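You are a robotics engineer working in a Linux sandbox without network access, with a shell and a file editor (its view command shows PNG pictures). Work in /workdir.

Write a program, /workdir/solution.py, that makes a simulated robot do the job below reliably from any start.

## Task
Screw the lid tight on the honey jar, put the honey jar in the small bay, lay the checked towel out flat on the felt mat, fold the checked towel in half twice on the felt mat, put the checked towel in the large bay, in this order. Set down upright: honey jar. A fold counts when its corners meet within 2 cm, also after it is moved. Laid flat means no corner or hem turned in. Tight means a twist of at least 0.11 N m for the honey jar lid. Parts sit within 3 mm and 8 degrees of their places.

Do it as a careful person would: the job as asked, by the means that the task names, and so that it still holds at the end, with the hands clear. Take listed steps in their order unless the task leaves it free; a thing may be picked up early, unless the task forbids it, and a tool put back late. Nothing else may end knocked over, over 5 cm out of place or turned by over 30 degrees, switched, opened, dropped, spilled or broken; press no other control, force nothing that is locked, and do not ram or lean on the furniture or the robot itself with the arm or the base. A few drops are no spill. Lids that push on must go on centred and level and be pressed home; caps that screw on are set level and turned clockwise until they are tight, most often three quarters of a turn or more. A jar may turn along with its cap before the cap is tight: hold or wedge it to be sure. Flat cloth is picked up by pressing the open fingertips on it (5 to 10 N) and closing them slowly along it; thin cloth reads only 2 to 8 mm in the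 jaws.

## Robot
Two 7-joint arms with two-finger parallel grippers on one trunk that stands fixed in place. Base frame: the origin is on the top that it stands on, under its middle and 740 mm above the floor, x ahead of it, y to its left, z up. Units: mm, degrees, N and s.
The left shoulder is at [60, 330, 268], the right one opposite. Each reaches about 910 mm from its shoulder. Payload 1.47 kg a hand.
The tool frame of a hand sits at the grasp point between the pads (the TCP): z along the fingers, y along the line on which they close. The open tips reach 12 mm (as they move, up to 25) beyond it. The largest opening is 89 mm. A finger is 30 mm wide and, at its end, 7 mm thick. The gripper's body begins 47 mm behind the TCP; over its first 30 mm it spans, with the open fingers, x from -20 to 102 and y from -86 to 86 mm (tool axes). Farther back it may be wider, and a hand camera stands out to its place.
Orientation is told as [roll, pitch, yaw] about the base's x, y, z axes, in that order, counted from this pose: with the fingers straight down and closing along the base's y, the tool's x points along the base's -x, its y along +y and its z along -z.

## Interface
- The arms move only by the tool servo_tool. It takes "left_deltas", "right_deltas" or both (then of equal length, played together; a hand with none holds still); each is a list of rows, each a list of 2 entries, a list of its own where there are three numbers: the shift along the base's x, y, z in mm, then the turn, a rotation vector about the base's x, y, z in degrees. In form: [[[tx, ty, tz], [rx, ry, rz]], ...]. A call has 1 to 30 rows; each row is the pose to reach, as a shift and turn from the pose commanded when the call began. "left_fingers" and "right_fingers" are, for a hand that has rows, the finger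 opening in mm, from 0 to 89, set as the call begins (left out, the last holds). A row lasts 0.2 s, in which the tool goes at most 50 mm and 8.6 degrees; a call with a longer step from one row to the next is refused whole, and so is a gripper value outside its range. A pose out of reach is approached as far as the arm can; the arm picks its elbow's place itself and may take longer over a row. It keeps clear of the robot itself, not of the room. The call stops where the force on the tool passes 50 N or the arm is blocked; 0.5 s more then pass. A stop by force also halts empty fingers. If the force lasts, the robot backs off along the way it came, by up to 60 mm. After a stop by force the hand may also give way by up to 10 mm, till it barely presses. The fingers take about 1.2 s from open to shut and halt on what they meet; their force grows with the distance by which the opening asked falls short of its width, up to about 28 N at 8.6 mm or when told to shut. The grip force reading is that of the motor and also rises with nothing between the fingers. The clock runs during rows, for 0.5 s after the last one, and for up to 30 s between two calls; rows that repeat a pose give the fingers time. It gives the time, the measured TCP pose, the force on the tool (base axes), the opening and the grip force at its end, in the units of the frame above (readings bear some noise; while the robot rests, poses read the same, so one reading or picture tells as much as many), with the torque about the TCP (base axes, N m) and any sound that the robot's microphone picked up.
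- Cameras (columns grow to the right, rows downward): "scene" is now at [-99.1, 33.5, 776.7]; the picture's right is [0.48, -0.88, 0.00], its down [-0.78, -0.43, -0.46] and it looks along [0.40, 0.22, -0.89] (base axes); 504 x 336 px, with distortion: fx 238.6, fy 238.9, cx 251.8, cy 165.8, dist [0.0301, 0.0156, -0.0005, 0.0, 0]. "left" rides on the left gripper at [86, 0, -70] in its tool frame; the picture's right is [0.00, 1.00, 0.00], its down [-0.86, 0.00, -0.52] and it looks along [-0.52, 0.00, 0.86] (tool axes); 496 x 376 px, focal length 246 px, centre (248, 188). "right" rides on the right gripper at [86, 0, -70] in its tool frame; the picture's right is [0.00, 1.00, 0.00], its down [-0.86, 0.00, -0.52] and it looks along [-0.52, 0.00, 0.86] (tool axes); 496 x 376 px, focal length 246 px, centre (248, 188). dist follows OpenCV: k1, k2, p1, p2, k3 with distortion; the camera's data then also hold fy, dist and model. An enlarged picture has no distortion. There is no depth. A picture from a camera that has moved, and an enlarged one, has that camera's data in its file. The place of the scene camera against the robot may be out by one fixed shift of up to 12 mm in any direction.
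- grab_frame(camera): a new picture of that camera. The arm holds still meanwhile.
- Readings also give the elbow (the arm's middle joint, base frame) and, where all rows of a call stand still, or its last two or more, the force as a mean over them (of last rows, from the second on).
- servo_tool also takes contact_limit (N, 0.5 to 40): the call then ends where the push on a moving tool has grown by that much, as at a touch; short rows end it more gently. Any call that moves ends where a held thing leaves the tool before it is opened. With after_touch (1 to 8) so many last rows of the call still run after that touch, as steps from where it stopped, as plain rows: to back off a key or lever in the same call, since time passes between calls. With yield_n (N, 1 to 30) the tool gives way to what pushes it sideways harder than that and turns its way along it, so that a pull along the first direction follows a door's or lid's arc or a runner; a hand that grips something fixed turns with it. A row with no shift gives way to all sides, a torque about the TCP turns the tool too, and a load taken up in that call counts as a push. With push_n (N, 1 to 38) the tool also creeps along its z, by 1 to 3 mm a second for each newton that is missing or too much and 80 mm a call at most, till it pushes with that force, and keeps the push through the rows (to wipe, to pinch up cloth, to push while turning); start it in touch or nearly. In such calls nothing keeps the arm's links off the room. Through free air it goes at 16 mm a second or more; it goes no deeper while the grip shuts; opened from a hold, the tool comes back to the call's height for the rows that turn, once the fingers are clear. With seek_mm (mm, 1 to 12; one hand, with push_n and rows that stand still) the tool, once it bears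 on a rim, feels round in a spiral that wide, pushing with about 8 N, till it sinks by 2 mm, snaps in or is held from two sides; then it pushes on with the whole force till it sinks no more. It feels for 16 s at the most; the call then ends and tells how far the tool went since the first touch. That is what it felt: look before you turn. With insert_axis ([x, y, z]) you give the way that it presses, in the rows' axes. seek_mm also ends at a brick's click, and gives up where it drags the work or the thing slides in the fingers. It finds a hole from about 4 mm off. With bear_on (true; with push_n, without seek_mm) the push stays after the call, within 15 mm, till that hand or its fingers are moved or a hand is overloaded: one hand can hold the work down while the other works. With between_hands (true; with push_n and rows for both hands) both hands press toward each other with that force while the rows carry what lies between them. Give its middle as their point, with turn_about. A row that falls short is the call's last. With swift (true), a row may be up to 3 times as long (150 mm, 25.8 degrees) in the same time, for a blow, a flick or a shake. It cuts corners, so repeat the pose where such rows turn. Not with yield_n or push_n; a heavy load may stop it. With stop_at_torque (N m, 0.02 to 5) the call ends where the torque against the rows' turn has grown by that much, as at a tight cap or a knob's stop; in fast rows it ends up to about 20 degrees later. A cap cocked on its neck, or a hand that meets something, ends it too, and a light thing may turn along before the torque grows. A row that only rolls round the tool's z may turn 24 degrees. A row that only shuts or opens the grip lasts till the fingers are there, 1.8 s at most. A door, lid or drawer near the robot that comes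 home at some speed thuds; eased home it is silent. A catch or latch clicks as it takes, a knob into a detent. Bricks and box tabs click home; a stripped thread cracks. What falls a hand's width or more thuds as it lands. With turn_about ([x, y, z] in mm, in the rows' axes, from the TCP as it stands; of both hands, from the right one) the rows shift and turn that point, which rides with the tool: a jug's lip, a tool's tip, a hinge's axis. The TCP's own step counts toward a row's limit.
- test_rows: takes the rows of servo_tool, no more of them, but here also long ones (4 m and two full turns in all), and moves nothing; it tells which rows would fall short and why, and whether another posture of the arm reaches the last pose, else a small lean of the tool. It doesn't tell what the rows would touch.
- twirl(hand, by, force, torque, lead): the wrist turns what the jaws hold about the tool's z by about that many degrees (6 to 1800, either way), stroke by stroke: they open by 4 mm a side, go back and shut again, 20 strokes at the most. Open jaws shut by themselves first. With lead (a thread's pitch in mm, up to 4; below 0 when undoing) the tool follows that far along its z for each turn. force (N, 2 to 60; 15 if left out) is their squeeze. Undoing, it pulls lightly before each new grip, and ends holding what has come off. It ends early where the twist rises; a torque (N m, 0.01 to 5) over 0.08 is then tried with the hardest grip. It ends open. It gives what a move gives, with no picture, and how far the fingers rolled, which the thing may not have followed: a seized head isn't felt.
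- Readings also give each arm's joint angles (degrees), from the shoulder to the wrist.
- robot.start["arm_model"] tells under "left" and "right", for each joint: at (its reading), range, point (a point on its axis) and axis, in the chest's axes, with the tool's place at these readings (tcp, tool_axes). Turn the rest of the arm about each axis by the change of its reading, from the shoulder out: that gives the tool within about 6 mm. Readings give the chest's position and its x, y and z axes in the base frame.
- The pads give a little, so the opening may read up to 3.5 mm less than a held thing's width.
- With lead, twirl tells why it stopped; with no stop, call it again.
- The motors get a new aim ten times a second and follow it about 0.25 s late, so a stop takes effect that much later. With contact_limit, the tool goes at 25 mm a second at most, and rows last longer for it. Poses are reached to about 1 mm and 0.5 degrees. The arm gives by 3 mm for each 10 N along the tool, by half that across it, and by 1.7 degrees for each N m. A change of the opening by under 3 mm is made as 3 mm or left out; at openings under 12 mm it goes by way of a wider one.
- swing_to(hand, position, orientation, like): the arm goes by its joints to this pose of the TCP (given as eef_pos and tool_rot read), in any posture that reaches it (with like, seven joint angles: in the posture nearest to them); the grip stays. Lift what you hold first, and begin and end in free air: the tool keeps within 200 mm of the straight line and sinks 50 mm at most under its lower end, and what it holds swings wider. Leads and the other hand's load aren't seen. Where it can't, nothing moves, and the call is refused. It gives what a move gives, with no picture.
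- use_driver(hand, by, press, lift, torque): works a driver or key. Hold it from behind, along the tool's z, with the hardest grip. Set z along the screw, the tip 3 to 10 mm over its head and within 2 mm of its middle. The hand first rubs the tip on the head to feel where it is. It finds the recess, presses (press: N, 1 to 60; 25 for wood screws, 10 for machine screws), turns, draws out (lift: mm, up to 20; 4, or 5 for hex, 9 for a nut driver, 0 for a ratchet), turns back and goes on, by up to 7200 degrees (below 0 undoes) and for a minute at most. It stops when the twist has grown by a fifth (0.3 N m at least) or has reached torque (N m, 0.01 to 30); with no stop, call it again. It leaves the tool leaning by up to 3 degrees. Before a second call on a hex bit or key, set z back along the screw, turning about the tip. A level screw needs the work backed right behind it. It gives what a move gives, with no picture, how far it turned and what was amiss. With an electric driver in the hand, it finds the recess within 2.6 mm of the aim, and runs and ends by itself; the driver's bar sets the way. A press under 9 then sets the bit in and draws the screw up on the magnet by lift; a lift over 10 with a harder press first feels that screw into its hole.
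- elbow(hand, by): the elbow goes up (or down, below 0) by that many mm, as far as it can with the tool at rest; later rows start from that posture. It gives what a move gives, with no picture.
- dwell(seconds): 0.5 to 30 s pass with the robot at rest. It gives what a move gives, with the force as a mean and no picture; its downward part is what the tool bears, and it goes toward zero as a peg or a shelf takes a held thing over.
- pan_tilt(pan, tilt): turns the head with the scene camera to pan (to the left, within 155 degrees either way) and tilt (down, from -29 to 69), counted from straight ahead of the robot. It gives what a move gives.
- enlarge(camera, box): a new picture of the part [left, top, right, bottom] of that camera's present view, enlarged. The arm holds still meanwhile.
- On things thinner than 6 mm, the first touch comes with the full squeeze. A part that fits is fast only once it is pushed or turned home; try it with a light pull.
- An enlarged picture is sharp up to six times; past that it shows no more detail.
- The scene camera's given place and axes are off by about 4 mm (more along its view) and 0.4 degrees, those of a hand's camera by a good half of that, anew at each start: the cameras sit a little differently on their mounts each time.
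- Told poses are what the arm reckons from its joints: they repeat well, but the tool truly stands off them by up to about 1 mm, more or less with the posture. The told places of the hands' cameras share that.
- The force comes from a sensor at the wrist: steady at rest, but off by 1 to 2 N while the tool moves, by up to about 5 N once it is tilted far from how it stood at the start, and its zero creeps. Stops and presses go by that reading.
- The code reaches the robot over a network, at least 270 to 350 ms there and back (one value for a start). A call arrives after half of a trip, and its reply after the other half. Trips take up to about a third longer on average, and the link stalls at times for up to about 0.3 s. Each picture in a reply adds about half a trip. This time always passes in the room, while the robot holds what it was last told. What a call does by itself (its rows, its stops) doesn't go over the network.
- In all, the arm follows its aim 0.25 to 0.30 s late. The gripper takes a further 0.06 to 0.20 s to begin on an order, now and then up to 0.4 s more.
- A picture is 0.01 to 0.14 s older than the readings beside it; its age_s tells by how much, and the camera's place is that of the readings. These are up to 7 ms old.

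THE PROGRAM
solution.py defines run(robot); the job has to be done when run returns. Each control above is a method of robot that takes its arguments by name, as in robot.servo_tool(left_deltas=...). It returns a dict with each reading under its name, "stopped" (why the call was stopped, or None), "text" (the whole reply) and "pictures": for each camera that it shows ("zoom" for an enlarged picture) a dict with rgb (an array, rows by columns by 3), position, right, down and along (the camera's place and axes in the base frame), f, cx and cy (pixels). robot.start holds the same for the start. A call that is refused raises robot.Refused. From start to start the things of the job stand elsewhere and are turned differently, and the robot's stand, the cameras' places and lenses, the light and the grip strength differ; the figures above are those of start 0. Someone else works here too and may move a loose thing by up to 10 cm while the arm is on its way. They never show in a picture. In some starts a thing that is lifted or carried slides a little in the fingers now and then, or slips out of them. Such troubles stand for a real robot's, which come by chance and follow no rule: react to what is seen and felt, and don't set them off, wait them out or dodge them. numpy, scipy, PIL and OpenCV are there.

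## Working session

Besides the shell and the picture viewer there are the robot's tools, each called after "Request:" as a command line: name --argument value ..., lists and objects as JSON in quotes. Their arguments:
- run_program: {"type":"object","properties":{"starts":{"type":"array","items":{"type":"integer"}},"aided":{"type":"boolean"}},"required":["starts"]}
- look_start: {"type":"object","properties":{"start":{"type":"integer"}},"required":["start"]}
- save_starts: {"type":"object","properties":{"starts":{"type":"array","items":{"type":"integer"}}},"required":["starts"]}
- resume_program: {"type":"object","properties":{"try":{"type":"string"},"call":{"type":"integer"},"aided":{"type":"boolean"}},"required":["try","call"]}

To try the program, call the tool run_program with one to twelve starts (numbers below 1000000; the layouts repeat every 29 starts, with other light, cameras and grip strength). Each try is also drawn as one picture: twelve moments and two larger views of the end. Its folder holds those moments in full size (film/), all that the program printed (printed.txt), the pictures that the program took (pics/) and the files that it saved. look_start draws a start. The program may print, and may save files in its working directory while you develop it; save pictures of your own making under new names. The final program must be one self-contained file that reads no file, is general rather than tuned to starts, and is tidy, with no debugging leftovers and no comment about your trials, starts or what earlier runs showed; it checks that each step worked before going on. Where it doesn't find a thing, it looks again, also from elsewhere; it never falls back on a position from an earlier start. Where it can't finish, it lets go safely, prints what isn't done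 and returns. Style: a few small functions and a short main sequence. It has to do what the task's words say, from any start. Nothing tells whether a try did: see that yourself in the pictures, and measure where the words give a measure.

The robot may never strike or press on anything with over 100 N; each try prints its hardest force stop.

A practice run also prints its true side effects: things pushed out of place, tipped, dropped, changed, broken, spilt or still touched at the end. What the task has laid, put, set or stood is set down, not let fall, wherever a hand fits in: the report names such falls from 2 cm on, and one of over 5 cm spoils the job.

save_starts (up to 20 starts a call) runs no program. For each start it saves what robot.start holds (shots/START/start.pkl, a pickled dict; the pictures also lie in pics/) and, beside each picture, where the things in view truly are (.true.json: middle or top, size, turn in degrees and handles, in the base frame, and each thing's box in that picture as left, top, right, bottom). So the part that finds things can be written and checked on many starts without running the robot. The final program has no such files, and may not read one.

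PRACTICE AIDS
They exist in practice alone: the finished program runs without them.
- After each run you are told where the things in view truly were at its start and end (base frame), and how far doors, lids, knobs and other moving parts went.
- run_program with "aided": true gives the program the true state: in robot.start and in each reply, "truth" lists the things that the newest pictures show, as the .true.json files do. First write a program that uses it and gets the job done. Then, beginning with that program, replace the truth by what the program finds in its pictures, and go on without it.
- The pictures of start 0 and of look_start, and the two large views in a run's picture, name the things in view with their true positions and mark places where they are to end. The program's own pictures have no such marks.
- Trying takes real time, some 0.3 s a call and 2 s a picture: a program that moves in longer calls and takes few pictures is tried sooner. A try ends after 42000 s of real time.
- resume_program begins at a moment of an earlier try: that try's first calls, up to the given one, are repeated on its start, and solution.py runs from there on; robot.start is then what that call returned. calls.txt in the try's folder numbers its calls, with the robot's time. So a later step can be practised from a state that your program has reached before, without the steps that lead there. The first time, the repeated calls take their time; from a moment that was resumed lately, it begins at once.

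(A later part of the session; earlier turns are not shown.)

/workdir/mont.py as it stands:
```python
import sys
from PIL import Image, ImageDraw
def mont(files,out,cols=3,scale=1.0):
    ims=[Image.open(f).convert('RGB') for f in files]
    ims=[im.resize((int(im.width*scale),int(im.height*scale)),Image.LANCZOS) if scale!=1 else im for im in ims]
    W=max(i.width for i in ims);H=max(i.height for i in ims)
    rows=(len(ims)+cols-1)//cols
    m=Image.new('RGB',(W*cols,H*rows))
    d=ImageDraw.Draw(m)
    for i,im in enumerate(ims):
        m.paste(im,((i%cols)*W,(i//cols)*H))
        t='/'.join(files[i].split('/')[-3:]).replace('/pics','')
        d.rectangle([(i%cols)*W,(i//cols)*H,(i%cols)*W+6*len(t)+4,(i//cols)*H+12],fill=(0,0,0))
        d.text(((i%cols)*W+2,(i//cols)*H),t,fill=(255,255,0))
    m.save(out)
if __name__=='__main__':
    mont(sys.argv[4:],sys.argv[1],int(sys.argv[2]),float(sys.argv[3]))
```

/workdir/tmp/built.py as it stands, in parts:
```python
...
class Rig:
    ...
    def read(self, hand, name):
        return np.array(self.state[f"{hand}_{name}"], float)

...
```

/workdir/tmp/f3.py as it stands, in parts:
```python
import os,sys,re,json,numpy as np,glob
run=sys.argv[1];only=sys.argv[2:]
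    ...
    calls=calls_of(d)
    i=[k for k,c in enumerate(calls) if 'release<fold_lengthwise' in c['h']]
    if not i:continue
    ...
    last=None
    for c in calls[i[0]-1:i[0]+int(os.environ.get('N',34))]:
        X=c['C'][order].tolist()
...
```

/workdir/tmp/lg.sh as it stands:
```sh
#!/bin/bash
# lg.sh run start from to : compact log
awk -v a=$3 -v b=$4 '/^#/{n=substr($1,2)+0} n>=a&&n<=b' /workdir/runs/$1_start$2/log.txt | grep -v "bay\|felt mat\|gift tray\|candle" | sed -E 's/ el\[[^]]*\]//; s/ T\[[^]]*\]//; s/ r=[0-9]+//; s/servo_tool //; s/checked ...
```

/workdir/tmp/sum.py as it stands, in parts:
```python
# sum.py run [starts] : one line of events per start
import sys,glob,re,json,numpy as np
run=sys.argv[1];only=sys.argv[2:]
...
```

Request:
run_program --starts '[30,32,36,39,43,46,47,49,51,50,52,31]' --aided true

```text
start 30: the program ran to its end; ended at 277 s after 129 calls; force stops 0; side effects: none; picture: runs/066_start30/film.png
truly, at the start (base frame, mm): honey jar middle [455.0, -221.0, 31.0], turned 24.0 degrees; honey jar lid middle [311.0, -265.0, 6.0], turned -162.0 degrees; small bay top [427.0, 535.0, 6.0], turned 90.0 degrees; checked towel middle [233.0, 183.0, 25.0], its own corners [[122.0, 91.0, 6.0], [175.0, 202.0, 4.0], [320.0, 235.0, 4.0], [378.0, 124.0, 4.0]], 28% lying open; felt mat top [265.0, 110.0, 3.0], turned 90.0 degrees; large bay top [230.0, 535.0, 6.0], turned 90.0 degrees
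truly, at the end (base frame, mm): honey jar middle [455.0, -221.0, 31.0], turned 24.0 degrees; honey jar lid middle [311.0, -265.0, 6.0], turned -162.0 degrees; small bay top [427.0, 535.0, 6.0], turned 90.0 degrees; checked towel middle [344.0, -54.0, 7.0], its own corners [[389.0, -187.0, 11.0], [383.0, -154.0, 5.0], [382.0, -152.0, 4.0], [385.0, -184.0, 21.0]], 28% lying open; felt mat top [265.0, 110.0, 3.0], turned 90.0 degrees; large bay top [230.0, 535.0, 6.0], turned 90.0 degrees
TROUBLE the second fold is not even ['fold_and_stow', 'fold_across', 'check_size']
DONE

start 32: the program ran to its end; ended at 324 s after 154 calls; force stops 0; side effects: none; picture: runs/066_start32/film.png
truly, at the start (base frame, mm): honey jar middle [442.0, -174.0, 31.0], turned -157.0 degrees; honey jar lid middle [188.0, -174.0, 6.0], turned -61.0 degrees; small bay top [477.0, 585.0, 6.0], turned 90.0 degrees; checked towel middle [339.0, 221.0, 26.0], its own corners [[237.0, 115.0, 5.0], [281.0, 251.0, 4.0], [437.0, 284.0, 4.0], [399.0, 149.0, 22.0]], 25% lying open; felt mat top [315.0, 160.0, 3.0], turned 90.0 degrees; gift tray middle [325.0, 585.0, 20.0], turned -90.0 degrees
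truly, at the end (base frame, mm): honey jar middle [434.0, -194.0, 31.0], turned -154.0 degrees; honey jar lid middle [188.0, -174.0, 6.0], turned -61.0 degrees; small bay top [477.0, 585.0, 6.0], turned 90.0 degrees; checked towel middle [405.0, -3.0, 8.0], its own corners [[471.0, -71.0, 27.0], [439.0, -97.0, 4.0], [438.0, -103.0, 5.0], [471.0, -84.0, 17.0]], 25% lying open; felt mat top [315.0, 160.0, 3.0], turned 90.0 degrees; large bay top [280.0, 585.0, 6.0], turned 90.0 degrees
TROUBLE the second fold is not even ['fold_and_stow', 'fold_across', 'check_size']
DONE

start 36: the program ran to its end; ended at 332 s after 163 calls; force stops 0; side effects: none; picture: runs/066_start36/film.png
truly, at the start (base frame, mm): honey jar middle [369.0, -211.0, 31.0], turned -61.0 degrees; honey jar lid middle [178.0, -250.0, 6.0], turned 34.0 degrees; small bay top [427.0, 535.0, 6.0], turned 90.0 degrees; checked towel middle [274.0, 190.0, 26.0], its own corners [[141.0, 126.0, 8.0], [233.0, 227.0, 4.0], [380.0, 228.0, 4.0], [352.0, 51.0, 4.0]], 26% lying open; felt mat top [265.0, 110.0, 3.0], turned 90.0 degrees; gift tray middle [275.0, 535.0, 20.0], turned -90.0 degrees
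truly, at the end (base frame, mm): honey jar middle [356.0, -237.0, 31.0], turned -62.0 degrees; honey jar lid middle [178.0, -250.0, 6.0], turned 34.0 degrees; small bay top [427.0, 535.0, 6.0], turned 90.0 degrees; checked towel middle [267.0, 532.0, 12.0], its own corners [[155.0, 616.0, 7.0], [211.0, 623.0, 8.0], [206.0, 626.0, 10.0], [171.0, 620.0, 7.0]], 23% lying open; felt mat top [265.0, 110.0, 3.0], turned 90.0 degrees; large bay top [230.0, 535.0, 6.0], turned 90.0 degrees; gift tray middle [275.0, 535.0, 20.0], turned -90.0 degrees
DONE

start 39: the program ran to its end; ended at 311 s after 146 calls; force stops 0; side effects: gift towel is still touched; picture: runs/066_start39/film.png
truly, at the start (base frame, mm): honey jar middle [233.0, -311.0, 31.0], turned -116.0 degrees; honey jar lid middle [242.0, -209.0, 6.0], turned -127.0 degrees; small bay top [427.0, 535.0, 6.0], turned 90.0 degrees; checked towel middle [229.0, 156.0, 27.0], its own corners [[117.0, 96.0, 7.0], [178.0, 189.0, 4.0], [331.0, 215.0, 4.0], [274.0, 43.0, 16.0]], 26% lying open; felt mat top [265.0, 110.0, 3.0], turned 90.0 degrees
truly, at the end (base frame, mm): honey jar middle [233.0, -311.0, 31.0], turned -116.0 degrees; honey jar lid middle [242.0, -209.0, 6.0], turned -127.0 degrees; small bay top [427.0, 535.0, 6.0], turned 90.0 degrees; checked towel middle [357.0, -52.0, 9.0], its own corners [[416.0, -142.0, 36.0], [388.0, -151.0, 5.0], [389.0, -152.0, 4.0], [410.0, -141.0, 41.0]], 24% lying open; felt mat top [265.0, 110.0, 3.0], turned 90.0 degrees
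TROUBLE late

start 43: the program ran to its end; ended at 349 s after 162 calls; force stops 0; side effects: gift towel is still touched; picture: runs/066_start43/film.png
truly, at the start (base frame, mm): honey jar middle [337.0, -204.0, 31.0], turned 89.0 degrees; honey jar lid middle [251.0, -172.0, 6.0], turned 55.0 degrees; small bay top [477.0, 585.0, 6.0], turned 90.0 degrees; checked towel middle [309.0, 118.0, 26.0], its own corners [[208.0, 29.0, 9.0], [258.0, 147.0, 4.0], [418.0, 187.0, 4.0], [393.0, 60.0, 4.0]], 23% lying open; felt mat top [315.0, 160.0, 3.0], turned 90.0 degrees; large bay top [280.0, 585.0, 6.0], turned 90.0 degrees; gift tray middle [325.0, 585.0, 20.0], turned -90.0 degrees
truly, at the end (base frame, mm): honey jar middle [291.0, -186.0, 31.0], turned 69.0 degrees; honey jar lid middle [244.0, -169.0, 6.0], turned 56.0 degrees; checked towel middle [391.0, -2.0, 13.0], its own corners [[431.0, -101.0, 4.0], [444.0, -80.0, 37.0], [445.0, -81.0, 38.0], [433.0, -99.0, 6.0]], 21% lying open; felt mat top [315.0, 160.0, 3.0], turned 90.0 degrees
TROUBLE late

start 46: the program ran to its end; ended at 328 s after 158 calls; force stops 0; side effects: gift towel is still touched; picture: runs/066_start46/film.png
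truly, at the start (base frame, mm): honey jar middle [342.0, -207.0, 31.0], turned 160.0 degrees; honey jar lid middle [232.0, -289.0, 6.0], turned -128.0 degrees; small bay top [427.0, 535.0, 6.0], turned 90.0 degrees; checked towel middle [267.0, 148.0, 25.0], its own corners [[173.0, 54.0, 4.0], [217.0, 191.0, 4.0], [365.0, 214.0, 4.0], [302.0, 73.0, 32.0]], 22% lying open; felt mat top [265.0, 110.0, 3.0], turned 90.0 degrees; gift tray middle [275.0, 535.0, 20.0], turned -90.0 degrees
truly, at the end (base frame, mm): honey jar middle [342.0, -207.0, 31.0], turned 160.0 degrees; honey jar lid middle [232.0, -289.0, 6.0], turned -128.0 degrees; small bay top [427.0, 535.0, 6.0], turned 90.0 degrees; checked towel middle [432.0, 71.0, -9.0], its own corners [[532.0, 298.0, -80.0], [534.0, -155.0, -81.0], [281.0, -159.0, 4.0], [281.0, 296.0, 4.0]], 78% lying open; felt mat top [265.0, 110.0, 3.0], turned 90.0 degrees; large bay top [230.0, 535.0, 6.0], turned 90.0 degrees; gift tray middle [275.0, 535.0, 20.0], turned -90.0 degrees
TROUBLE late

start 47: the program ran to its end; ended at 312 s after 147 calls; force stops 1, the hardest at 66 N; side effects: none; picture: runs/066_start47/film.png
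truly, at the start (base frame, mm): honey jar middle [448.0, -187.0, 31.0], turned 121.0 degrees; honey jar lid middle [249.0, -250.0, 6.0], turned 89.0 degrees; small bay top [477.0, 585.0, 6.0], turned 90.0 degrees; checked towel middle [311.0, 220.0, 25.0], its own corners [[179.0, 170.0, 10.0], [264.0, 272.0, 4.0], [408.0, 222.0, 4.0], [378.0, 128.0, 4.0]], 24% lying open; felt mat top [315.0, 160.0, 3.0], turned 90.0 degrees; large bay top [280.0, 585.0, 6.0], turned 90.0 degrees
truly, at the end (base frame, mm): honey jar middle [449.0, -189.0, 31.0], turned 122.0 degrees; honey jar lid middle [249.0, -250.0, 6.0], turned 89.0 degrees; small bay top [477.0, 585.0, 6.0], turned 90.0 degrees; checked towel middle [393.0, 4.0, 9.0], its own corners [[429.0, -100.0, 5.0], [450.0, -73.0, 28.0], [447.0, -38.0, 35.0], [432.0, -95.0, 4.0]], 23% lying open; felt mat top [315.0, 160.0, 3.0], turned 90.0 degrees; large bay top [280.0, 585.0, 6.0], turned 90.0 degrees
TROUBLE the second fold is not even ['fold_and_stow', 'fold_across', 'check_size']
DONE

start 49: the program ran to its end; ended at 322 s after 157 calls; force stops 0; side effects: none; picture: runs/066_start49/film.png
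truly, at the start (base frame, mm): honey jar middle [362.0, -256.0, 31.0], turned -84.0 degrees; honey jar lid middle [268.0, -283.0, 6.0], turned -29.0 degrees; small bay top [477.0, 535.0, 6.0], turned 90.0 degrees; checked towel middle [276.0, 119.0, 26.0], its own corners [[146.0, 82.0, 4.0], [232.0, 179.0, 4.0], [394.0, 146.0, 4.0], [351.0, 1.0, 4.0]], 27% lying open; felt mat top [315.0, 110.0, 3.0], turned 90.0 degrees; large bay top [280.0, 535.0, 6.0], turned 90.0 degrees
truly, at the end (base frame, mm): honey jar middle [362.0, -257.0, 31.0], turned -84.0 degrees; honey jar lid middle [268.0, -283.0, 6.0], turned -29.0 degrees; checked towel middle [341.0, 69.0, 27.0], its own corners [[297.0, -7.0, 4.0], [352.0, 18.0, 4.0], [349.0, 12.0, 5.0], [332.0, 9.0, 4.0]], 14% lying open; felt mat top [315.0, 110.0, 3.0], turned 90.0 degrees
TROUBLE stopped (left hand): the arm was blocked (forearm on something outside); the commanded pose is now the measured one ['fold_and_stow', 'lay_in_bay', 'swing']
DONE

start 51: the program ran to its end; ended at 267 s after 122 calls; force stops 0; side effects: none; picture: runs/066_start51/film.png
truly, at the start (base frame, mm): honey jar middle [299.0, -147.0, 31.0], turned -149.0 degrees; honey jar lid middle [187.0, -107.0, 6.0], turned 35.0 degrees; small bay top [477.0, 685.0, 6.0], turned 90.0 degrees; checked towel middle [308.0, 206.0, 26.0], its own corners [[177.0, 171.0, 6.0], [269.0, 247.0, 4.0], [426.0, 249.0, 6.0], [408.0, 105.0, 4.0]], 25% lying open; large bay top [280.0, 685.0, 6.0], turned 90.0 degrees; gift tray middle [325.0, 685.0, 20.0], turned -90.0 degrees
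truly, at the end (base frame, mm): honey jar middle [299.0, -147.0, 31.0], turned -149.0 degrees; honey jar lid middle [187.0, -107.0, 6.0], turned 35.0 degrees; small bay top [477.0, 685.0, 6.0], turned 90.0 degrees; checked towel middle [286.0, 51.0, 24.0], its own corners [[337.0, 106.0, 14.0], [342.0, 54.0, 10.0], [325.0, 91.0, 7.0], [336.0, 108.0, 7.0]], 12% lying open; felt mat top [315.0, 260.0, 3.0], turned 90.0 degrees; large bay top [280.0, 685.0, 6.0], turned 90.0 degrees
TROUBLE the towel slipped from the right hand ['fold_and_stow', 'fold_across', 'check_pinches']
DONE

start 50: the program ran to its end; ended at 368 s after 179 calls; force stops 1, the hardest at 70 N; side effects: none; picture: runs/066_start50/film.png
truly, at the start (base frame, mm): honey jar middle [207.0, -347.0, 31.0], turned 99.0 degrees; honey jar lid middle [275.0, -238.0, 6.0], turned 87.0 degrees; small bay top [377.0, 535.0, 6.0], turned 90.0 degrees; checked towel middle [206.0, 152.0, 23.0], its own corners [[110.0, 50.0, 4.0], [155.0, 179.0, 4.0], [289.0, 199.0, 4.0], [347.0, 95.0, 4.0]], 27% lying open; felt mat top [215.0, 110.0, 3.0], turned 90.0 degrees; gift tray middle [225.0, 535.0, 20.0], turned -90.0 degrees
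truly, at the end (base frame, mm): honey jar middle [207.0, -347.0, 31.0], turned 99.0 degrees; honey jar lid middle [275.0, -238.0, 6.0], turned 87.0 degrees; small bay top [377.0, 535.0, 6.0], turned 90.0 degrees; checked towel middle [352.0, 84.0, 5.0], its own corners [[499.0, 273.0, -4.0], [336.0, -148.0, 4.0], [335.0, -156.0, 5.0], [502.0, 267.0, -3.0]], 50% lying open; felt mat top [215.0, 110.0, 3.0], turned 90.0 degrees; gift tray middle [225.0, 535.0, 20.0], turned -90.0 degrees
TROUBLE late

start 52: the program ran to its end; ended at 332 s after 159 calls; force stops 0; side effects: none; picture: runs/066_start52/film.png
truly, at the start (base frame, mm): honey jar middle [218.0, -140.0, 31.0], turned 33.0 degrees; honey jar lid middle [417.0, -165.0, 6.0], turned -105.0 degrees; small bay top [427.0, 635.0, 6.0], turned 90.0 degrees; checked towel middle [284.0, 294.0, 25.0], its own corners [[174.0, 213.0, 8.0], [255.0, 304.0, 4.0], [386.0, 359.0, 4.0], [337.0, 293.0, 28.0]], 23% lying open; felt mat top [265.0, 210.0, 3.0], turned 90.0 degrees; gift tray middle [275.0, 635.0, 20.0], turned -90.0 degrees
truly, at the end (base frame, mm): honey jar middle [218.0, -140.0, 31.0], turned 33.0 degrees; honey jar lid middle [417.0, -159.0, 6.0], turned -121.0 degrees; small bay top [427.0, 635.0, 6.0], turned 90.0 degrees; checked towel middle [282.0, 75.0, 27.0], its own corners [[347.0, 114.0, 4.0], [326.0, 67.0, 4.0], [337.0, 47.0, 4.0], [354.0, 92.0, 10.0]], 11% lying open; felt mat top [265.0, 210.0, 3.0], turned 90.0 degrees
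TROUBLE the towel slipped from the right hand ['fold_and_stow', 'fold_across', 'check_pinches']
DONE

start 31: the program ran to its end; ended at 328 s after 151 calls; force stops 0; side effects: none; picture: runs/066_start31/film.png
truly, at the start (base frame, mm): honey jar middle [203.0, -225.0, 31.0], turned -80.0 degrees; honey jar lid middle [373.0, -234.0, 6.0], turned 128.0 degrees; small bay top [427.0, 535.0, 6.0], turned 90.0 degrees; checked towel middle [244.0, 157.0, 24.0], its own corners [[109.0, 134.0, 12.0], [196.0, 207.0, 4.0], [356.0, 174.0, 4.0], [263.0, 82.0, 14.0]], 27% lying open; felt mat top [265.0, 110.0, 3.0], turned 90.0 degrees; gift tray middle [275.0, 535.0, 20.0], turned -90.0 degrees
truly, at the end (base frame, mm): honey jar middle [180.0, -214.0, 31.0], turned -73.0 degrees; honey jar lid middle [368.0, -244.0, 6.0], turned 132.0 degrees; small bay top [427.0, 535.0, 6.0], turned 90.0 degrees; checked towel middle [356.0, -43.0, 8.0], its own corners [[388.0, -151.0, 4.0], [415.0, -100.0, 19.0], [421.0, -109.0, 17.0], [390.0, -150.0, 7.0]], 24% lying open; felt mat top [265.0, 110.0, 3.0], turned 90.0 degrees; large bay top [230.0, 535.0, 6.0], turned 90.0 degrees
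TROUBLE late
```

```bash
cd /workdir; python3 tmp/sum.py 066 | cut -c1-420; python3 - <<'E'
s=open('/workdir/tmp/f3.py').read()
s=s.replace("""'jut_corners' in c['h'] or 'carry_edge' in c['h'] and 0]""","""'release<fold_lengthwise' in c['h']]""").replace("calls[i[0]-4:i[0]+32]","calls[i[0]-1:i[0]+int(os.environ.get('N',34))]").replace("import sys,","import os,sys,")
open('/workdir/tmp/f3.py','w').write(s)
E
python3 tmp/f3.py 066 30 32 36 39 | cut -c1-200
```

```text
== 30: sp470 sp433 tr205/218/228 #57near460:3,1 #76flat1.04:7,16,3,10:7 #78<brink 524.6957397460938> sp437 #102<corner 1 [545.8 273.2] [535.1 274.3]> #106<corners [535.1 274.3] 2.5 [-10.9   0.   24.5]> #110<pleat 2.5> #112<corner -1 [ 382.5 -153.8] [ 379.5 -155.2]> #127SECOND182x267(gap 36) #127<the second fold is not even> #129<TROUBLE the second fold is not even ['fold_and_s> #129<DONE>
== 31: sp469 sp442 tr225/221/217 #82near461:5,2 #101flat1.04:5,14,4,7:5 #103<brink 525.4994769712703> sp434 #127<corner 1 [553.1 273.2] [530.8 280.6]> #131<corners [530.8 280.6] 2.3 [-17.5   0.   24.5]> #135<pleat 3.1> #137<corner -1 [ 390.3 -151.5] [ 385.9 -153.6]> #151<TROUBLE late>
== 32: sp469 sp396 tr225/233/231 #82near450:4,4 #101flat1.02:4,10,7,-0:5 #103<brink 575.5417306197185> sp438 #127<corner 1 [603.5 327.5] [577.8 334.1]> #131<corners [577.8 334.1] 2.6 [-20.    0.   24.5]> #135<pleat 2.0> #137<corner -1 [ 438.7 -100.3] [ 436.9 -102. ]> #152SECOND193x220(gap 50) #152<the second fold is not even> #154<TROUBLE the second fold is not even ['fold_and_s> #154<DONE>
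== 36: sp469 sp442 tr230/233/232 #59near457:1,0 #78flat1.05:6,13,7,12:4 #80<brink 524.8984277573416> sp438 #104<corner 1 [547.1 272.5] [538.4 270.5]> #108<corners [538.4 270.5] 2.6 [-9.9  0.  24.5]> #112<pleat 1.9> #114<corner -1 [ 382.1 -156.3] [ 380.6 -157.6]> #129SECOND182x230(gap 52) #151CLAMP9.6(gap 50) #163LAID(gap 56) #163<DONE>
== 39: sp470 sp441 tr198/209/219 #82near460:1,1 #101flat1.03:5,14,-2,6:5 #103<brink 524.7362060546875> sp436 #127<corner 1 [551.3 274.2] [525.7 281.5]> #131<corners [525.7 281.5] 2.9 [-21.5   0.   24.5]> #135<pleat 2.6> #137<corner -1 [ 388.7 -152. ] [ 388.7 -150. ]> #146<TROUBLE late>
== 43: sp410 sp469 sp422 tr185/210/222 #76near441:2,1 sp439 tr227/226/227 #106near461:4,2 #125flat1.04:7,12,6,12:5 #127<brink 574.8333129882812> sp435 #151<corner 1 [595.9 325. ] [583.6 328.7]> #155<corners [583.6 328.7] 2.3 [-13.5   0.   24.5]> #159<pleat 2.3> #161<corner -1 [ 433.3 -100.6] [ 432.3 -100.6]> #162<TROUBLE late>
== 46: sp470 sp421 tr219/203/182 #59near328:3,1 sp335 sp469 sp430 tr205/212/216 #124near466:8,5 sp441 tr221/222/221 #154near460:2,1 #158<TROUBLE late>
== 47: sp472 sp424 tr192/210/222 #75near458:2,4 #94flat1.04:6,13,9,5:5 #96<brink 573.2763710021973> sp436 #120<corner 1 [595.2 325.7] [587.1 328.9]> #124<corners [587.1 328.9] 2.4 [-9.6  0.  24.5]> #128<pleat 1.9> #130<corner -1 [ 431.4 -100.7] [ 428.  -101.4]> #145SECOND174x218(gap 71) #145<the second fold is not even> #147<TROUBLE the second fold is not even ['fold_and_s> #147<DONE>
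== 49: sp469 sp434 tr224/230/235 #57near457:2,5 #76flat1.04:0,13,14,13:6 #78<brink 575.0500106811523> sp436 #102<corner 1 [601.8 274.2] [579.9 281. ]> #106<corners [579.9 281. ] 2.7 [-18.7   0.   24.5]> #110<pleat 2.4> #112<corner -1 [ 438.9 -151.9] [ 436.7 -156.5]> #127SECOND189x238(gap 54) #149CLAMP3.2(gap 61) #151<stopped (left hand): the arm was blocked (forear> #157<TROUBLE stopped (left hand): the arm was block
== 50: sp470 sp437 tr213/219/225 #57near458:25,1 sp432 tr218/222/220 #87near461:3,2 #106flat0.96:3,8,-42,-6:32 sp439 tr218/226/227 #136near453:4,1 #155flat1.03:2,11,2,2:9 #157<brink 476.1007308959961> sp432 #179<TROUBLE late>
== 51: sp468 sp442 tr227/226/226 #57near458:1,2 #76flat1.04:6,12,9,4:3 #78<brink 573.6299882858733> sp439 #102<corner 1 [594.4 345.4] [583.  347.2]> #106<corners [583.  347.2] 2.3 [-12.1   0.   24.5]> #110<pleat 0.0> #110<the towel slipped from the right hand> #122<TROUBLE the towel slipped from the right hand ['> #122<DONE>
== 52: sp380 sp471 sp441 tr228/221/214 #94near462:1,5 #113flat1.05:6,15,13,12:6 #115<brink 524.8509244220256> sp437 #139<corner 1 [546.6 345.4] [532.4 346.6]> #143<corners [532.4 346.6] 2.4 [-15.3   0.   24.5]> #147<pleat 0.0> #147<the towel slipped from the right hand> #159<TROUBLE the towel slipped from the right hand ['> #159<DONE>
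== 30 {'first': 1, 'jut': 22, 'deep': 16, 'apex': 160, 'flip': 105, 'pleat': 6, 'turn': 90}
#96 carry<dra [[544,271,-3],[541,275,-7],[379,-147,20],[381,-152,4]] 24 {l:(2.8,[404,314,31]),r:(2.8,[250,-90,33])}
#97 release<f [[544,271,-3],[541,275,-7],[379,-148,19],[381,-152,4]] 20 {l:(23.6,[404,314,31]),r:(23.6,[250,-90,33])}
#102 look<fold [[544,271,-3],[541,275,-7],[379,-148,19],[381,-152,4]] 19 {} corner 1 [545.8 273.2] [535.1 274.3]
#106 clamp_cor [[545,271,7],[543,274,6],[379,-148,19],[381,-152,4]] 19 {l:(2.5,[547,278,7])} corners [535.1 274.3] 2.5 [-10.9   0.   24.5]
#107 take_plea [[545,271,6],[543,274,6],[379,-148,19],[381,-152,4]] 19 {r:(33.5,[404,313,95])}
#110 take_plea [[545,271,6],[543,274,6],[379,-148,19],[381,-152,4]] 20 {r:(2.5,[404,312,34])} pleat 2.5
#111 carry_end [[431,-37,137],[429,-34,141],[379,-147,19],[381,-152,4]] 141 {l:(2.5,[432,-33,144]),r:(2.5,[288,7,147])}
#112 fold_acro [[430,-37,137],[429,-34,141],[379,-147,19],[381,-152,4]] 141 {} corner -1 [ 382.5 -153.8] [ 379.5 -155.2]
#113 carry_end [[392,-137,38],[390,-134,42],[380,-155,5],[381,-152,4]] 44 {l:(2.5,[393,-134,45]),r:(2.5,[248,-94,48])}
#114 slip_off< [[397,-135,38],[395,-132,42],[381,-154,6],[381,-152,4]] 42 {r:(22.3,[248,-94,48])}
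#116 fold_acro [[397,-135,38],[395,-132,42],[381,-154,5],[381,-152,4]] 42 {r:(22.3,[300,-331,169])}
#117 travel<pa [[397,-135,38],[395,-132,42],[381,-154,5],[382,-152,4]] 42 {r:(22.3,[340,-581,250])}
#118 travel<pa [[397,-135,38],[395,-132,42],[381,-154,5],[381,-152,4]] 42 {r:(88.3,[340,-580,249])}
#119 fold_acro [[389,-151,28],[385,-152,34],[381,-154,4],[381,-151,3]] 44 {l:(2.5,[387,-155,36])}
#121 slip_off< [[395,-155,30],[393,-152,38],[381,-155,4],[381,-152,3]] 38 {l:(22.3,[387,-155,37])}
#122 slip_off< [[375,-163,48],[375,-159,51],[383,-155,6],[382,-152,4]] 51 {l:(22.3,[376,-167,63])}
#123 fold_acro [[389,-187,11],[385,-184,21],[383,-154,5],[382,-152,4]] 27 {l:(22.3,[387,-139,140])}
#127 look<sear [[389,-187,11],[385,-184,21],[383,-154,5],[382,-152,4]] 27 {} second [333.5 -67. ] [182.3 267.1] 0.8738853987313848 fold_and_stow: the second fold is not even
#129 open_up<l [[389,-187,11],[385,-184,21],[383,-154,5],[382,-152,4]] 27 {r:(69.8,[340,-580,249])} TROUBLE the second fold is not even ['fold_and_stow', 'fold_across', ' DONE
== 32 {'first': 0.5, 'jut': 27, 'deep': 16, 'apex': 160, 'flip': 105, 'pleat': 9, 'turn': 90}
#121 carry<dra [[601,322,3],[598,327,-7],[438,-103,8],[439,-96,4]] 23 {l:(2.6,[462,369,32]),r:(2.6,[306,-36,33])}
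#122 release<f [[601,321,2],[598,327,-8],[438,-103,8],[439,-96,4]] 20 {l:(24.1,[461,369,32]),r:(23.8,[306,-36,33])}
#127 look<fold [[601,321,2],[598,327,-8],[438,-103,8],[439,-96,4]] 17 {} corner 1 [603.5 327.5] [577.8 334.1]
#131 clamp_cor [[602,320,4],[601,325,4],[438,-102,8],[439,-96,4]] 14 {l:(2.6,[599,336,8])} corners [577.8 334.1] 2.6 [-20.    0.   24.5]
#135 take_plea [[602,320,4],[601,325,4],[438,-102,8],[439,-96,4]] 22 {r:(2.0,[459,361,39])} pleat 2.0
#136 carry_end [[494,12,125],[493,15,130],[438,-102,8],[439,-96,4]] 134 {l:(2.3,[488,20,140]),r:(2.3,[349,58,148])}
#137 fold_acro [[494,11,125],[493,14,130],[438,-102,8],[439,-96,4]] 134 {} corner -1 [ 438.7 -100.3] [ 436.9 -102. ]
#138 carry_end [[459,-90,28],[458,-87,33],[438,-103,4],[439,-97,4]] 35 {l:(2.3,[453,-82,43]),r:(4.3,[308,-40,50])}
#139 slip_off< [[475,-89,33],[473,-86,38],[439,-103,6],[439,-97,4]] 39 {r:(21.4,[309,-40,50])}
#141 fold_acro [[475,-90,33],[473,-86,38],[438,-103,6],[439,-97,4]] 39 {r:(21.4,[300,-329,170])}
#142 travel<pa [[475,-90,33],[473,-87,38],[439,-103,6],[439,-97,4]] 39 {r:(21.4,[340,-581,250])}
#143 travel<pa [[475,-90,33],[473,-86,38],[438,-103,6],[439,-97,4]] 39 {r:(88.8,[340,-580,250])}
#144 fold_acro [[472,-102,38],[469,-104,44],[439,-103,6],[439,-97,4]] 46 {l:(2.3,[461,-106,52])}
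#146 slip_off< [[467,-96,38],[460,-93,43],[438,-103,5],[439,-97,4]] 43 {l:(19.5,[462,-106,53])}
#147 slip_off< [[471,-84,17],[471,-71,27],[438,-103,5],[439,-97,4]] 28 {l:(21.4,[443,-116,64])}
#152 look<sear [[471,-84,17],[471,-71,27],[438,-103,5],[439,-97,4]] 28 {} second [394.8   2.6] [193.2 220.5] 0.8801234322399573 fold_and_stow: the second fold is not even
#154 open_up<l [[471,-84,17],[471,-71,27],[438,-103,5],[439,-97,4]] 28 {r:(70.0,[340,-580,250])} TROUBLE the second fold is not even ['fold_and_stow', 'fold_across', ' DONE
== 36 {'first': 0, 'jut': 22, 'deep': 23, 'apex': 160, 'flip': 105, 'pleat': 9, 'turn': 90}
#98 carry<dra [[546,271,-2],[541,274,-3],[382,-151,11],[382,-156,4]] 23 {l:(2.6,[405,314,33]),r:(2.9,[249,-92,32])}
#99 release<f [[546,270,-2],[541,274,-3],[382,-151,11],[382,-156,4]] 19 {l:(23.7,[405,314,32]),r:(24.0,[249,-92,32])}
#104 look<fold [[546,270,-2],[541,274,-3],[382,-151,11],[382,-156,4]] 12 {} corner 1 [547.1 272.5] [538.4 270.5]
#108 clamp_cor [[547,270,9],[541,272,8],[382,-151,11],[382,-156,4]] 13 {l:(2.6,[548,267,8])} corners [538.4 270.5] 2.6 [-9.9  0.  24.5]
#112 take_plea [[547,270,9],[541,272,8],[382,-151,11],[382,-156,4]] 19 {r:(1.9,[405,311,39])} pleat 1.9
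#113 carry_end [[432,-32,145],[427,-29,147],[382,-151,11],[382,-156,4]] 147 {l:(2.6,[434,-33,143]),r:(1.9,[288,5,146])}
#114 fold_acro [[431,-32,145],[426,-29,147],[382,-151,11],[382,-156,4]] 147 {} corner -1 [ 382.1 -156.3] [ 380.6 -157.6]
#115 carry_end [[394,-127,47],[389,-124,48],[383,-153,8],[382,-156,4]] 48 {l:(2.6,[397,-129,45]),r:(1.9,[248,-97,48])}
#116 slip_off< [[397,-126,47],[392,-123,48],[383,-152,8],[382,-156,4]] 48 {r:(22.1,[248,-97,48])}
#118 fold_acro [[397,-126,47],[392,-123,48],[383,-152,9],[382,-156,4]] 48 {r:(22.1,[300,-331,170])}
#119 travel<pa [[397,-126,47],[392,-123,48],[383,-153,9],[382,-156,4]] 48 {r:(22.1,[340,-580,250])}
#121 fold_acro [[394,-152,54],[388,-151,57],[383,-151,11],[382,-156,4]] 57 {l:(2.6,[397,-152,53])}
#123 slip_off< [[394,-139,52],[390,-109,19],[383,-153,6],[382,-156,4]] 52 {l:(19.8,[399,-152,53])}
#124 slip_off< [[391,-147,55],[393,-116,17],[383,-153,7],[382,-156,4]] 55 {l:(22.4,[380,-161,64])}
#125 fold_acro [[391,-145,55],[393,-116,16],[383,-153,7],[382,-156,4]] 55 {l:(22.4,[389,-135,139])}
#129 look<sear [[391,-145,55],[393,-116,16],[383,-153,7],[382,-156,4]] 55 {} second [337.3 -52.2] [182.5 230.2] 0.9180252705524845
#131 look<see_ [[391,-145,55],[393,-116,16],[383,-153,7],[382,-156,4]] 55 {} side [array([292.7,  73.9]), array([454.7,  25.9])]
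== 39 {'first': 1, 'jut': 27, 'deep': 23, 'apex': 190, 'flip': 105, 'pleat': 6, 'turn': 90}
#121 carry<dra [[549,273,-6],[547,276,-8],[388,-150,13],[389,-152,4]] 22 {l:(2.9,[410,316,31]),r:(2.9,[256,-88,32])}
#127 look<fold [[549,273,-6],[547,276,-8],[388,-150,13],[389,-152,4]] 16 {} corner 1 [551.3 274.2] [525.7 281.5]
#131 clamp_cor [[551,271,8],[550,273,7],[388,-150,13],[389,-152,4]] 16 {l:(2.9,[547,277,8])} corners [525.7 281.5] 2.9 [-21.5   0.   24.5]
#135 take_plea [[551,271,8],[550,273,7],[388,-150,13],[389,-152,4]] 20 {r:(2.6,[409,313,34])} pleat 2.6
#136 carry_end [[444,-33,158],[442,-31,161],[388,-150,13],[389,-152,4]] 161 {l:(2.9,[440,-29,162]),r:(2.6,[298,8,171])}
#137 fold_acro [[444,-33,158],[442,-31,161],[388,-150,13],[389,-152,4]] 162 {} corner -1 [ 388.7 -152. ] [ 388.7 -150. ]
#138 carry_end [[407,-129,37],[404,-126,40],[387,-152,5],[389,-152,4]] 40 {l:(2.9,[404,-126,41]),r:(2.9,[258,-91,50])}
#139 slip_off< [[429,-127,44],[426,-124,46],[388,-152,7],[389,-152,4]] 46 {r:(21.8,[259,-91,50])}
#144 fold_acro [[414,-147,29],[410,-147,34],[388,-151,5],[389,-152,4]] 36 {l:(2.6,[409,-147,34])}
#145 fold_acro [[414,-147,30],[410,-147,34],[388,-151,5],[389,-152,4]] 36 {}
#146 slip_off< [[416,-142,36],[410,-141,41],[388,-151,5],[389,-152,4]] 41 {l:(22.1,[409,-146,34])} TROUBLE late
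```

```bash
cd /workdir; ls -la --time-style=full-iso runs/066_start39 | cut -c30-120; bash tmp/lg.sh 066 39 135 146 | sed -E 's/\* \[\[.*open=[0-9.]+//' | cut -c1-330; bash tmp/lg.sh 066 30 113 123 | sed -E 's/\* \[\[.*open=[0-9.]+//' | cut -c1-330;  python3 tmp/f3.py 066 31 43 47 49 51 52 | grep -v "travel\|look<\|release" | cut -c1-170
```

```text
 4096 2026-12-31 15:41:10.241142060 +0000 .
 4096 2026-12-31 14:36:53.777315250 +0000 ..
61054 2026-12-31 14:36:10.413735296 +0000 built.py
 3159 1970-01-01 00:00:00.000000000 +0000 calls.txt
 4096 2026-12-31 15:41:10.225142061 +0000 film
16223 1970-01-01 00:00:00.000000000 +0000 film.png
34200 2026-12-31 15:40:14.291350430 +0000 log.txt
 4096 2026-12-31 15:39:48.593145727 +0000 my
 4096 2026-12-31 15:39:48.579984318 +0000 pics
   13 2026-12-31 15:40:14.291350430 +0000 printed.txt
  962 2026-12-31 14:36:09.640415508 +0000 solution.py

#135 t=285.1 take_pleat<fold_across right=0  r [408.9 313.2 33.7] [ 0 20 -111] F[ 0.3 -0.2 -0.1] w=2.6/26.6 j7=3   top=20 >>> pleat 2.6 
#136 t=290.4 carry_end<fold_across   l [439.5 -29.3 162.4] [ 20 6 164] F[-13.2 2.8 -0.1] w=2.9/27.1 j7=4  r [298.1 7.6 170.6] [ 0 13 -112] F[12.2 -2.8 -0.1] w=2.6/26.6 j7=-26   top=161 
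#137 t=290.4 grab_frame fold_across<fold_and_stow camera=left   top=162 >>> corner -1 [ 388.7 -152. ] [ 388.7 -150. ] 
#138 t=293.6 carry_end<fold_across   l [ 403.5 -125.5 41.3] [ 20 6 163] F[-25.4 5.3 0.5] w=2.9/26.6 j7=14  r [258.5 -90.6 50. ] [ 1 12 -111] F[24.7 -4.8 0.2] w=2.9/26.9 j7=-43   top=40 
#139 t=295.9 slip_off<fold_across right=22  r [258.7 -90.6 49.6] [ 1 12 -111] F[-0.3 0. 0.1] w=21.8/0.1 j7=-42   top=46 
#140 t=297.5 slip_off<fold_across   r [ 242.1 -106. 119.4] [ 0 11 -111] F[-0.2 0.3 0. ] w=21.8/0.1 j7=-38 
#141 t=299.6 fold_across<fold_and_stow   r [ 299.8 -329.6 169.7] [ -1 0 -130] F[-0.2 0.1 0.3] w=21.8/0.0 j7=-49 
#142 t=302.4 swing_to travel<park   r [ 340. -579.3 250. ] [ 0 0 138] F[-0.1 -0.5 0.3] w=21.8/0.1 j7=0 
#143 t=305.2 travel<park right=89  r [ 340.1 -580.3 249.9] [ 0 0 138] F[-0.3 -0.3 0.5] w=89.0/0.1 j7=0 
#144 t=308.8 fold_across<fold_and_stow   l [ 409.3 -147.3 34. ] [-30 9 157] F[-1.6 -1.2 3.9] w=2.6/26.8 j7=52   top=36 
#145 t=308.8 grab_frame fold_across<fold_and_stow camera=left   top=36 
#146 t=311.1 slip_off<fold_across left=22  l [ 409.3 -146.3 33.7] [-30 9 157] F[0.1 0.4 2.7] w=22.1/0.0 j7=53   top=41 >>> TROUBLE late 

#113 t=246.9 carry_end<fold_across   l [ 393. -133.6 45.2] [ 21 8 164] F[-5.9 1.9 0.4] w=2.5/28.1 j7=16  r [248.5 -94. 48. ] [ 0 12 -111] F[ 6. -1.5 1. ] w=2.5/28.3 j7=-43   top=44 
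#114 t=249.2 slip_off<fold_across right=22  r [248.3 -94. 48. ] [ 0 12 -111] F[ 0.1 -0.3 0.1] w=22.3/0.1 j7=-43   top=42 
#115 t=250.9 slip_off<fold_across   r [ 241.3 -108. 120.8] [ 0 12 -111] F[ 0.1 -0.5 0.2] w=22.3/0.0 j7=-38 
#116 t=253.0 fold_across<fold_and_stow   r [ 299.6 -330.6 169.3] [ 0 0 -130] F[ 0.2 -0.1 0.1] w=22.3/0.1 j7=-48   top=42 
#117 t=255.2 swing_to travel<park   r [ 340.1 -580.7 249.5] [ 0 0 138] F[ 0.1 -0.3 0.2] w=22.3/0.0 j7=0   top=42 
#118 t=257.3 travel<park right=89  r [ 340.1 -580.2 249.4] [ 0 0 138] F[ 0.1 -0.3 0.2] w=88.3/0.0 j7=0   top=42 
#119 t=260.8 fold_across<fold_and_stow   l [ 387.3 -154.7 36.3] [-30 10 157] F[-0.9 -1.9 4.6] w=2.5/28.2 j7=54   top=44 
#120 t=260.8 grab_frame fold_across<fold_and_stow camera=left 
#121 t=263.6 slip_off<fold_across left=22  l [ 387.4 -154.9 36.8] [-30 10 157] F[ 1. -1. 2.4] w=22.3/0.1 j7=55   top=38 
#122 t=264.9 slip_off<fold_across   l [ 375.8 -167.2 62.7] [-30 9 157] F[ 0.4 -1. 0. ] w=22.3/0.1 j7=54   top=51 
#123 t=267.0 fold_across<fold_and_stow   l [ 386.7 -138.9 139.8] [ 0 0 -180] F[0.2 0. 0. ] w=22.3/0.0 j7=52   top=27 
== 31 {'first': 0, 'jut': 27, 'deep': 23, 'apex': 190, 'flip': 120, 'pleat': 6, 'turn': 90}
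#121 carry<dra [[554,277,6],[542,274,5],[390,-150,9],[389,-151,4]] 24 {l:(2.3,[412,315,33]),r:(2.7,[257,-88,32])}
#131 clamp_cor [[553,276,9],[544,275,7],[390,-150,9],[389,-151,4]] 16 {l:(2.3,[548,276,8])} corners [530.8 280.6] 2.3 [-17.5   0.   24.5]
#135 take_plea [[553,276,9],[544,275,7],[390,-150,9],[388,-151,4]] 19 {r:(3.1,[411,313,36])} pleat 3.1
#136 carry_end [[446,-29,164],[439,-27,161],[390,-150,9],[388,-151,4]] 164 {l:(2.3,[442,-28,164]),r:(3.9,[297,8,169])}
#137 fold_acro [[446,-29,164],[439,-27,161],[390,-150,9],[388,-151,4]] 164 {} corner -1 [ 390.3 -151.5] [ 385.9 -153.6]
#138 carry_end [[406,-127,43],[401,-126,41],[390,-151,4],[388,-151,4]] 43 {l:(2.3,[404,-127,43]),r:(2.3,[259,-91,49])}
#139 slip_off< [[418,-125,45],[413,-123,43],[390,-150,8],[388,-151,4]] 45 {r:(21.8,[262,-92,50])}
#140 slip_off< [[418,-125,45],[413,-123,43],[390,-150,9],[388,-151,4]] 45 {r:(21.8,[245,-107,119])}
#141 fold_acro [[418,-125,46],[413,-123,43],[390,-150,8],[388,-151,4]] 46 {r:(21.8,[300,-330,170])}
#144 fold_acro [[405,-153,32],[401,-151,32],[390,-150,4],[388,-151,4]] 44 {l:(2.3,[402,-154,33])}
#146 slip_off< [[405,-152,36],[398,-146,36],[390,-150,4],[388,-151,4]] 42 {l:(21.8,[403,-154,33])}
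#147 slip_off< [[391,-155,46],[412,-101,24],[390,-150,7],[388,-151,4]] 46 {l:(21.4,[386,-173,53])}
#148 fold_acro [[421,-109,17],[415,-100,19],[390,-150,7],[388,-151,4]] 38 {l:(21.4,[396,-131,140])}
== 43 {'first': 0.5, 'jut': 22, 'deep': 16, 'apex': 190, 'flip': 105, 'pleat': 6, 'turn': -90}
#145 carry<dra [[596,325,4],[595,325,2],[434,-100,5],[431,-101,4]] 23 {l:(2.9,[454,366,31]),r:(2.9,[300,-37,33])}
#155 clamp_cor [[597,325,7],[595,324,6],[434,-100,5],[431,-101,4]] 15 {l:(2.3,[598,330,8])} corners [583.6 328.7] 2.3 [-13.5   0.   24.5]
#159 take_plea [[597,325,7],[595,324,6],[434,-100,5],[431,-101,4]] 20 {r:(2.3,[451,359,35])} pleat 2.3
#160 carry_end [[483,17,158],[482,19,158],[434,-100,5],[431,-101,4]] 160 {l:(2.3,[483,21,164]),r:(2.3,[340,59,170])}
#161 fold_acro [[483,17,158],[482,18,157],[434,-100,5],[431,-101,4]] 160 {} corner -1 [ 433.3 -100.6] [ 432.3 -100.6]
#162 carry_end [[445,-81,37],[444,-80,37],[433,-99,6],[431,-101,4]] 59 {l:(2.3,[447,-78,43]),r:(2.3,[301,-40,50])} TROUBLE late
== 47 {'first': 1, 'jut': 22, 'deep': 23, 'apex': 160, 'flip': 120, 'pleat': 9, 'turn': -90}
#114 carry<dra [[596,325,5],[592,330,-4],[431,-101,6],[432,-95,4]] 22 {l:(2.4,[454,367,32]),r:(2.9,[299,-37,32])}
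#116 rise<rele [[596,325,5],[591,330,-4],[431,-101,6],[432,-95,4]] 17 {l:(23.6,[453,366,76]),r:(24.0,[298,-37,77])}
#124 clamp_cor [[597,324,8],[593,329,8],[431,-101,6],[432,-95,4]] 17 {l:(2.4,[596,325,8])} corners [587.1 328.9] 2.4 [-9.6  0.  24.5]
#126 take_plea [[597,324,8],[592,329,8],[431,-101,6],[432,-95,4]] 16 {}
#128 take_plea [[597,324,8],[592,329,8],[431,-101,6],[432,-95,4]] 20 {r:(1.9,[451,360,38])} pleat 1.9
#129 carry_end [[482,22,141],[478,26,145],[431,-101,6],[432,-95,4]] 145 {l:(2.4,[481,24,142]),r:(1.9,[337,60,148])}
#130 fold_acro [[482,22,141],[477,26,146],[431,-101,6],[432,-95,4]] 146 {} corner -1 [ 431.4 -100.7] [ 428.  -101.4]
#131 carry_end [[444,-74,45],[439,-69,49],[431,-101,6],[432,-95,4]] 49 {l:(2.4,[444,-71,46]),r:(2.4,[298,-41,48])}
#132 slip_off< [[449,-72,45],[444,-67,49],[431,-101,6],[432,-95,4]] 49 {r:(22.1,[298,-41,48])}
#137 fold_acro [[439,-97,29],[431,-99,34],[426,-98,5],[432,-95,4]] 42 {l:(2.4,[437,-97,31])}
#138 fold_acro [[438,-97,29],[431,-99,34],[426,-98,5],[432,-95,4]] 42 {}
#139 slip_off< [[440,-98,32],[433,-96,39],[425,-99,4],[432,-95,3]] 44 {l:(22.1,[436,-97,30])}
#140 slip_off< [[427,-117,47],[417,-105,54],[429,-99,4],[432,-95,4]] 54 {l:(21.6,[422,-117,53])}
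#141 fold_acro [[450,-73,28],[447,-38,35],[429,-100,5],[432,-95,4]] 37 {l:(21.6,[437,-78,140])}
#147 open_up<l [[450,-73,28],[447,-38,35],[429,-100,5],[432,-95,4]] 37 {r:(69.6,[340,-580,250])} TROUBLE the second fold is not even ['fold_and_stow', 'fold_across', ' DO
== 49 {'first': 0.5, 'jut': 27, 'deep': 23, 'apex': 160, 'flip': 120, 'pleat': 6, 'turn': -90}
#96 carry<dra [[601,270,-2],[600,274,-3],[437,-154,6],[437,-149,4]] 24 {l:(3.2,[460,316,32]),r:(2.4,[306,-88,33])}
#106 clamp_cor [[602,269,7],[601,272,7],[437,-154,6],[437,-149,4]] 15 {l:(2.7,[598,277,8])} corners [579.9 281. ] 2.7 [-18.7   0.   24.5]
#107 take_plea [[602,270,7],[601,272,7],[437,-154,6],[437,-149,4]] 15 {r:(33.5,[459,312,94])}
#110 take_plea [[602,270,7],[601,272,7],[437,-154,6],[437,-149,4]] 22 {r:(2.4,[459,312,35])} pleat 2.4
#111 carry_end [[492,-35,135],[491,-32,137],[437,-154,6],[437,-149,4]] 138 {l:(2.7,[489,-30,141]),r:(2.4,[347,7,149])}
#112 fold_acro [[492,-35,135],[491,-32,138],[437,-154,6],[437,-149,4]] 139 {} corner -1 [ 438.9 -151.9] [ 436.7 -156.5]
#113 carry_end [[456,-135,37],[453,-132,39],[436,-156,5],[437,-150,4]] 40 {l:(2.7,[453,-131,44]),r:(2.4,[310,-91,50])}
#114 slip_off< [[473,-133,41],[470,-130,43],[442,-154,5],[437,-150,4]] 43 {r:(21.6,[315,-92,52])}
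#119 fold_acro [[458,-155,25],[454,-156,29],[442,-154,4],[437,-150,4]] 39 {l:(2.7,[452,-158,31])}
#120 fold_acro [[458,-155,25],[454,-156,29],[441,-154,4],[437,-150,4]] 39 {}
#121 slip_off< [[460,-154,32],[458,-153,35],[440,-155,4],[437,-150,4]] 39 {l:(21.9,[452,-158,30])}
#122 slip_off< [[431,-171,38],[433,-162,49],[441,-155,5],[436,-150,4]] 49 {l:(21.6,[438,-179,53])}
#123 fold_acro [[431,-166,42],[445,-143,57],[441,-155,5],[436,-150,4]] 57 {l:(21.6,[445,-135,142])}
== 51 {'first': 0, 'jut': 22, 'deep': 16, 'apex': 160, 'flip': 120, 'pleat': 6, 'turn': 90}
#96 carry<dra [[595,345,3],[593,345,-5],[432,-80,6],[431,-83,1]] 24 {l:(2.9,[453,387,33]),r:(2.9,[299,-21,32])}
#106 clamp_cor [[595,344,6],[594,344,5],[432,-80,6],[431,-82,1]] 9 {l:(2.3,[596,351,7])} corners [583.  347.2] 2.3 [-12.1   0.   24.5]
#107 take_plea [[595,344,6],[594,345,5],[432,-80,6],[431,-82,1]] 9 {r:(33.9,[450,378,95])}
#110 take_plea [[595,344,6],[594,345,5],[432,-80,6],[431,-82,1]] 9 {r:(0.0,[449,377,34])} pleat 0.0 fold_and_stow: the towel slipped from the right hand
#113 withdraw< [[595,344,6],[594,344,5],[432,-80,6],[431,-82,1]] 10 {r:(44.4,[433,338,140])}
#116 carry<let [[331,56,251],[329,58,253],[342,53,13],[326,91,9]] 254 {l:(2.3,[331,57,258])}
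#117 carry<let [[331,57,77],[330,58,79],[342,54,10],[325,91,7]] 82 {l:(2.3,[331,57,84])}
#119 rise<rele [[337,106,14],[336,108,7],[342,54,10],[325,91,7]] 70 {l:(43.5,[332,57,130])}
#122 open_up<l [[337,106,14],[336,108,7],[342,54,10],[325,91,7]] 69 {r:(69.9,[340,-580,250])} TROUBLE the towel slipped from the right hand ['fold_and_stow', 'fold_ DONE
== 52 {'first': 0.5, 'jut': 22, 'deep': 23, 'apex': 190, 'flip': 120, 'pleat': 9, 'turn': 90}
#133 carry<dra [[545,342,0],[544,344,-5],[381,-82,7],[380,-80,5]] 23 {l:(2.7,[404,386,33]),r:(2.4,[250,-18,33])}
#143 clamp_cor [[546,341,8],[546,343,8],[381,-82,7],[380,-80,5]] 11 {l:(2.4,[547,342,8])} corners [532.4 346.6] 2.4 [-15.3   0.   24.5]
#147 take_plea [[546,341,8],[546,343,8],[381,-82,7],[380,-80,5]] 11 {r:(0.0,[403,381,38])} pleat 0.0 fold_and_stow: the towel slipped from the right hand
#153 carry<let [[333,57,254],[333,58,258],[336,47,4],[325,67,4]] 260 {l:(2.4,[334,57,256])}
#154 carry<let [[334,57,81],[334,58,85],[336,47,4],[325,67,4]] 87 {l:(2.4,[335,57,83])}
#156 rise<rele [[354,92,10],[347,115,5],[337,47,4],[326,67,4]] 82 {l:(43.2,[334,58,128])}
#157 open_up<l [[354,92,10],[347,114,4],[337,47,4],[326,67,4]] 82 {l:(70.5,[334,58,128])}
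#159 open_up<l [[354,92,10],[347,114,4],[337,47,4],[326,67,4]] 82 {r:(69.6,[340,-580,250])} TROUBLE the towel slipped from the right hand ['fold_and_stow', 'fold_ DONE
```

```bash
cd /workdir; python3 mont.py tmp/m.png 4 0.8 runs/066_start30/my/{102_left,105_left,108_right,112_left,120_left,124_left,127_left}.png runs/066_start51/my/108_right.png runs/066_start39/my/{133_right,137_left,145_left}.png runs/066_start52/my/145_right.png
```

```text
(no output)
```

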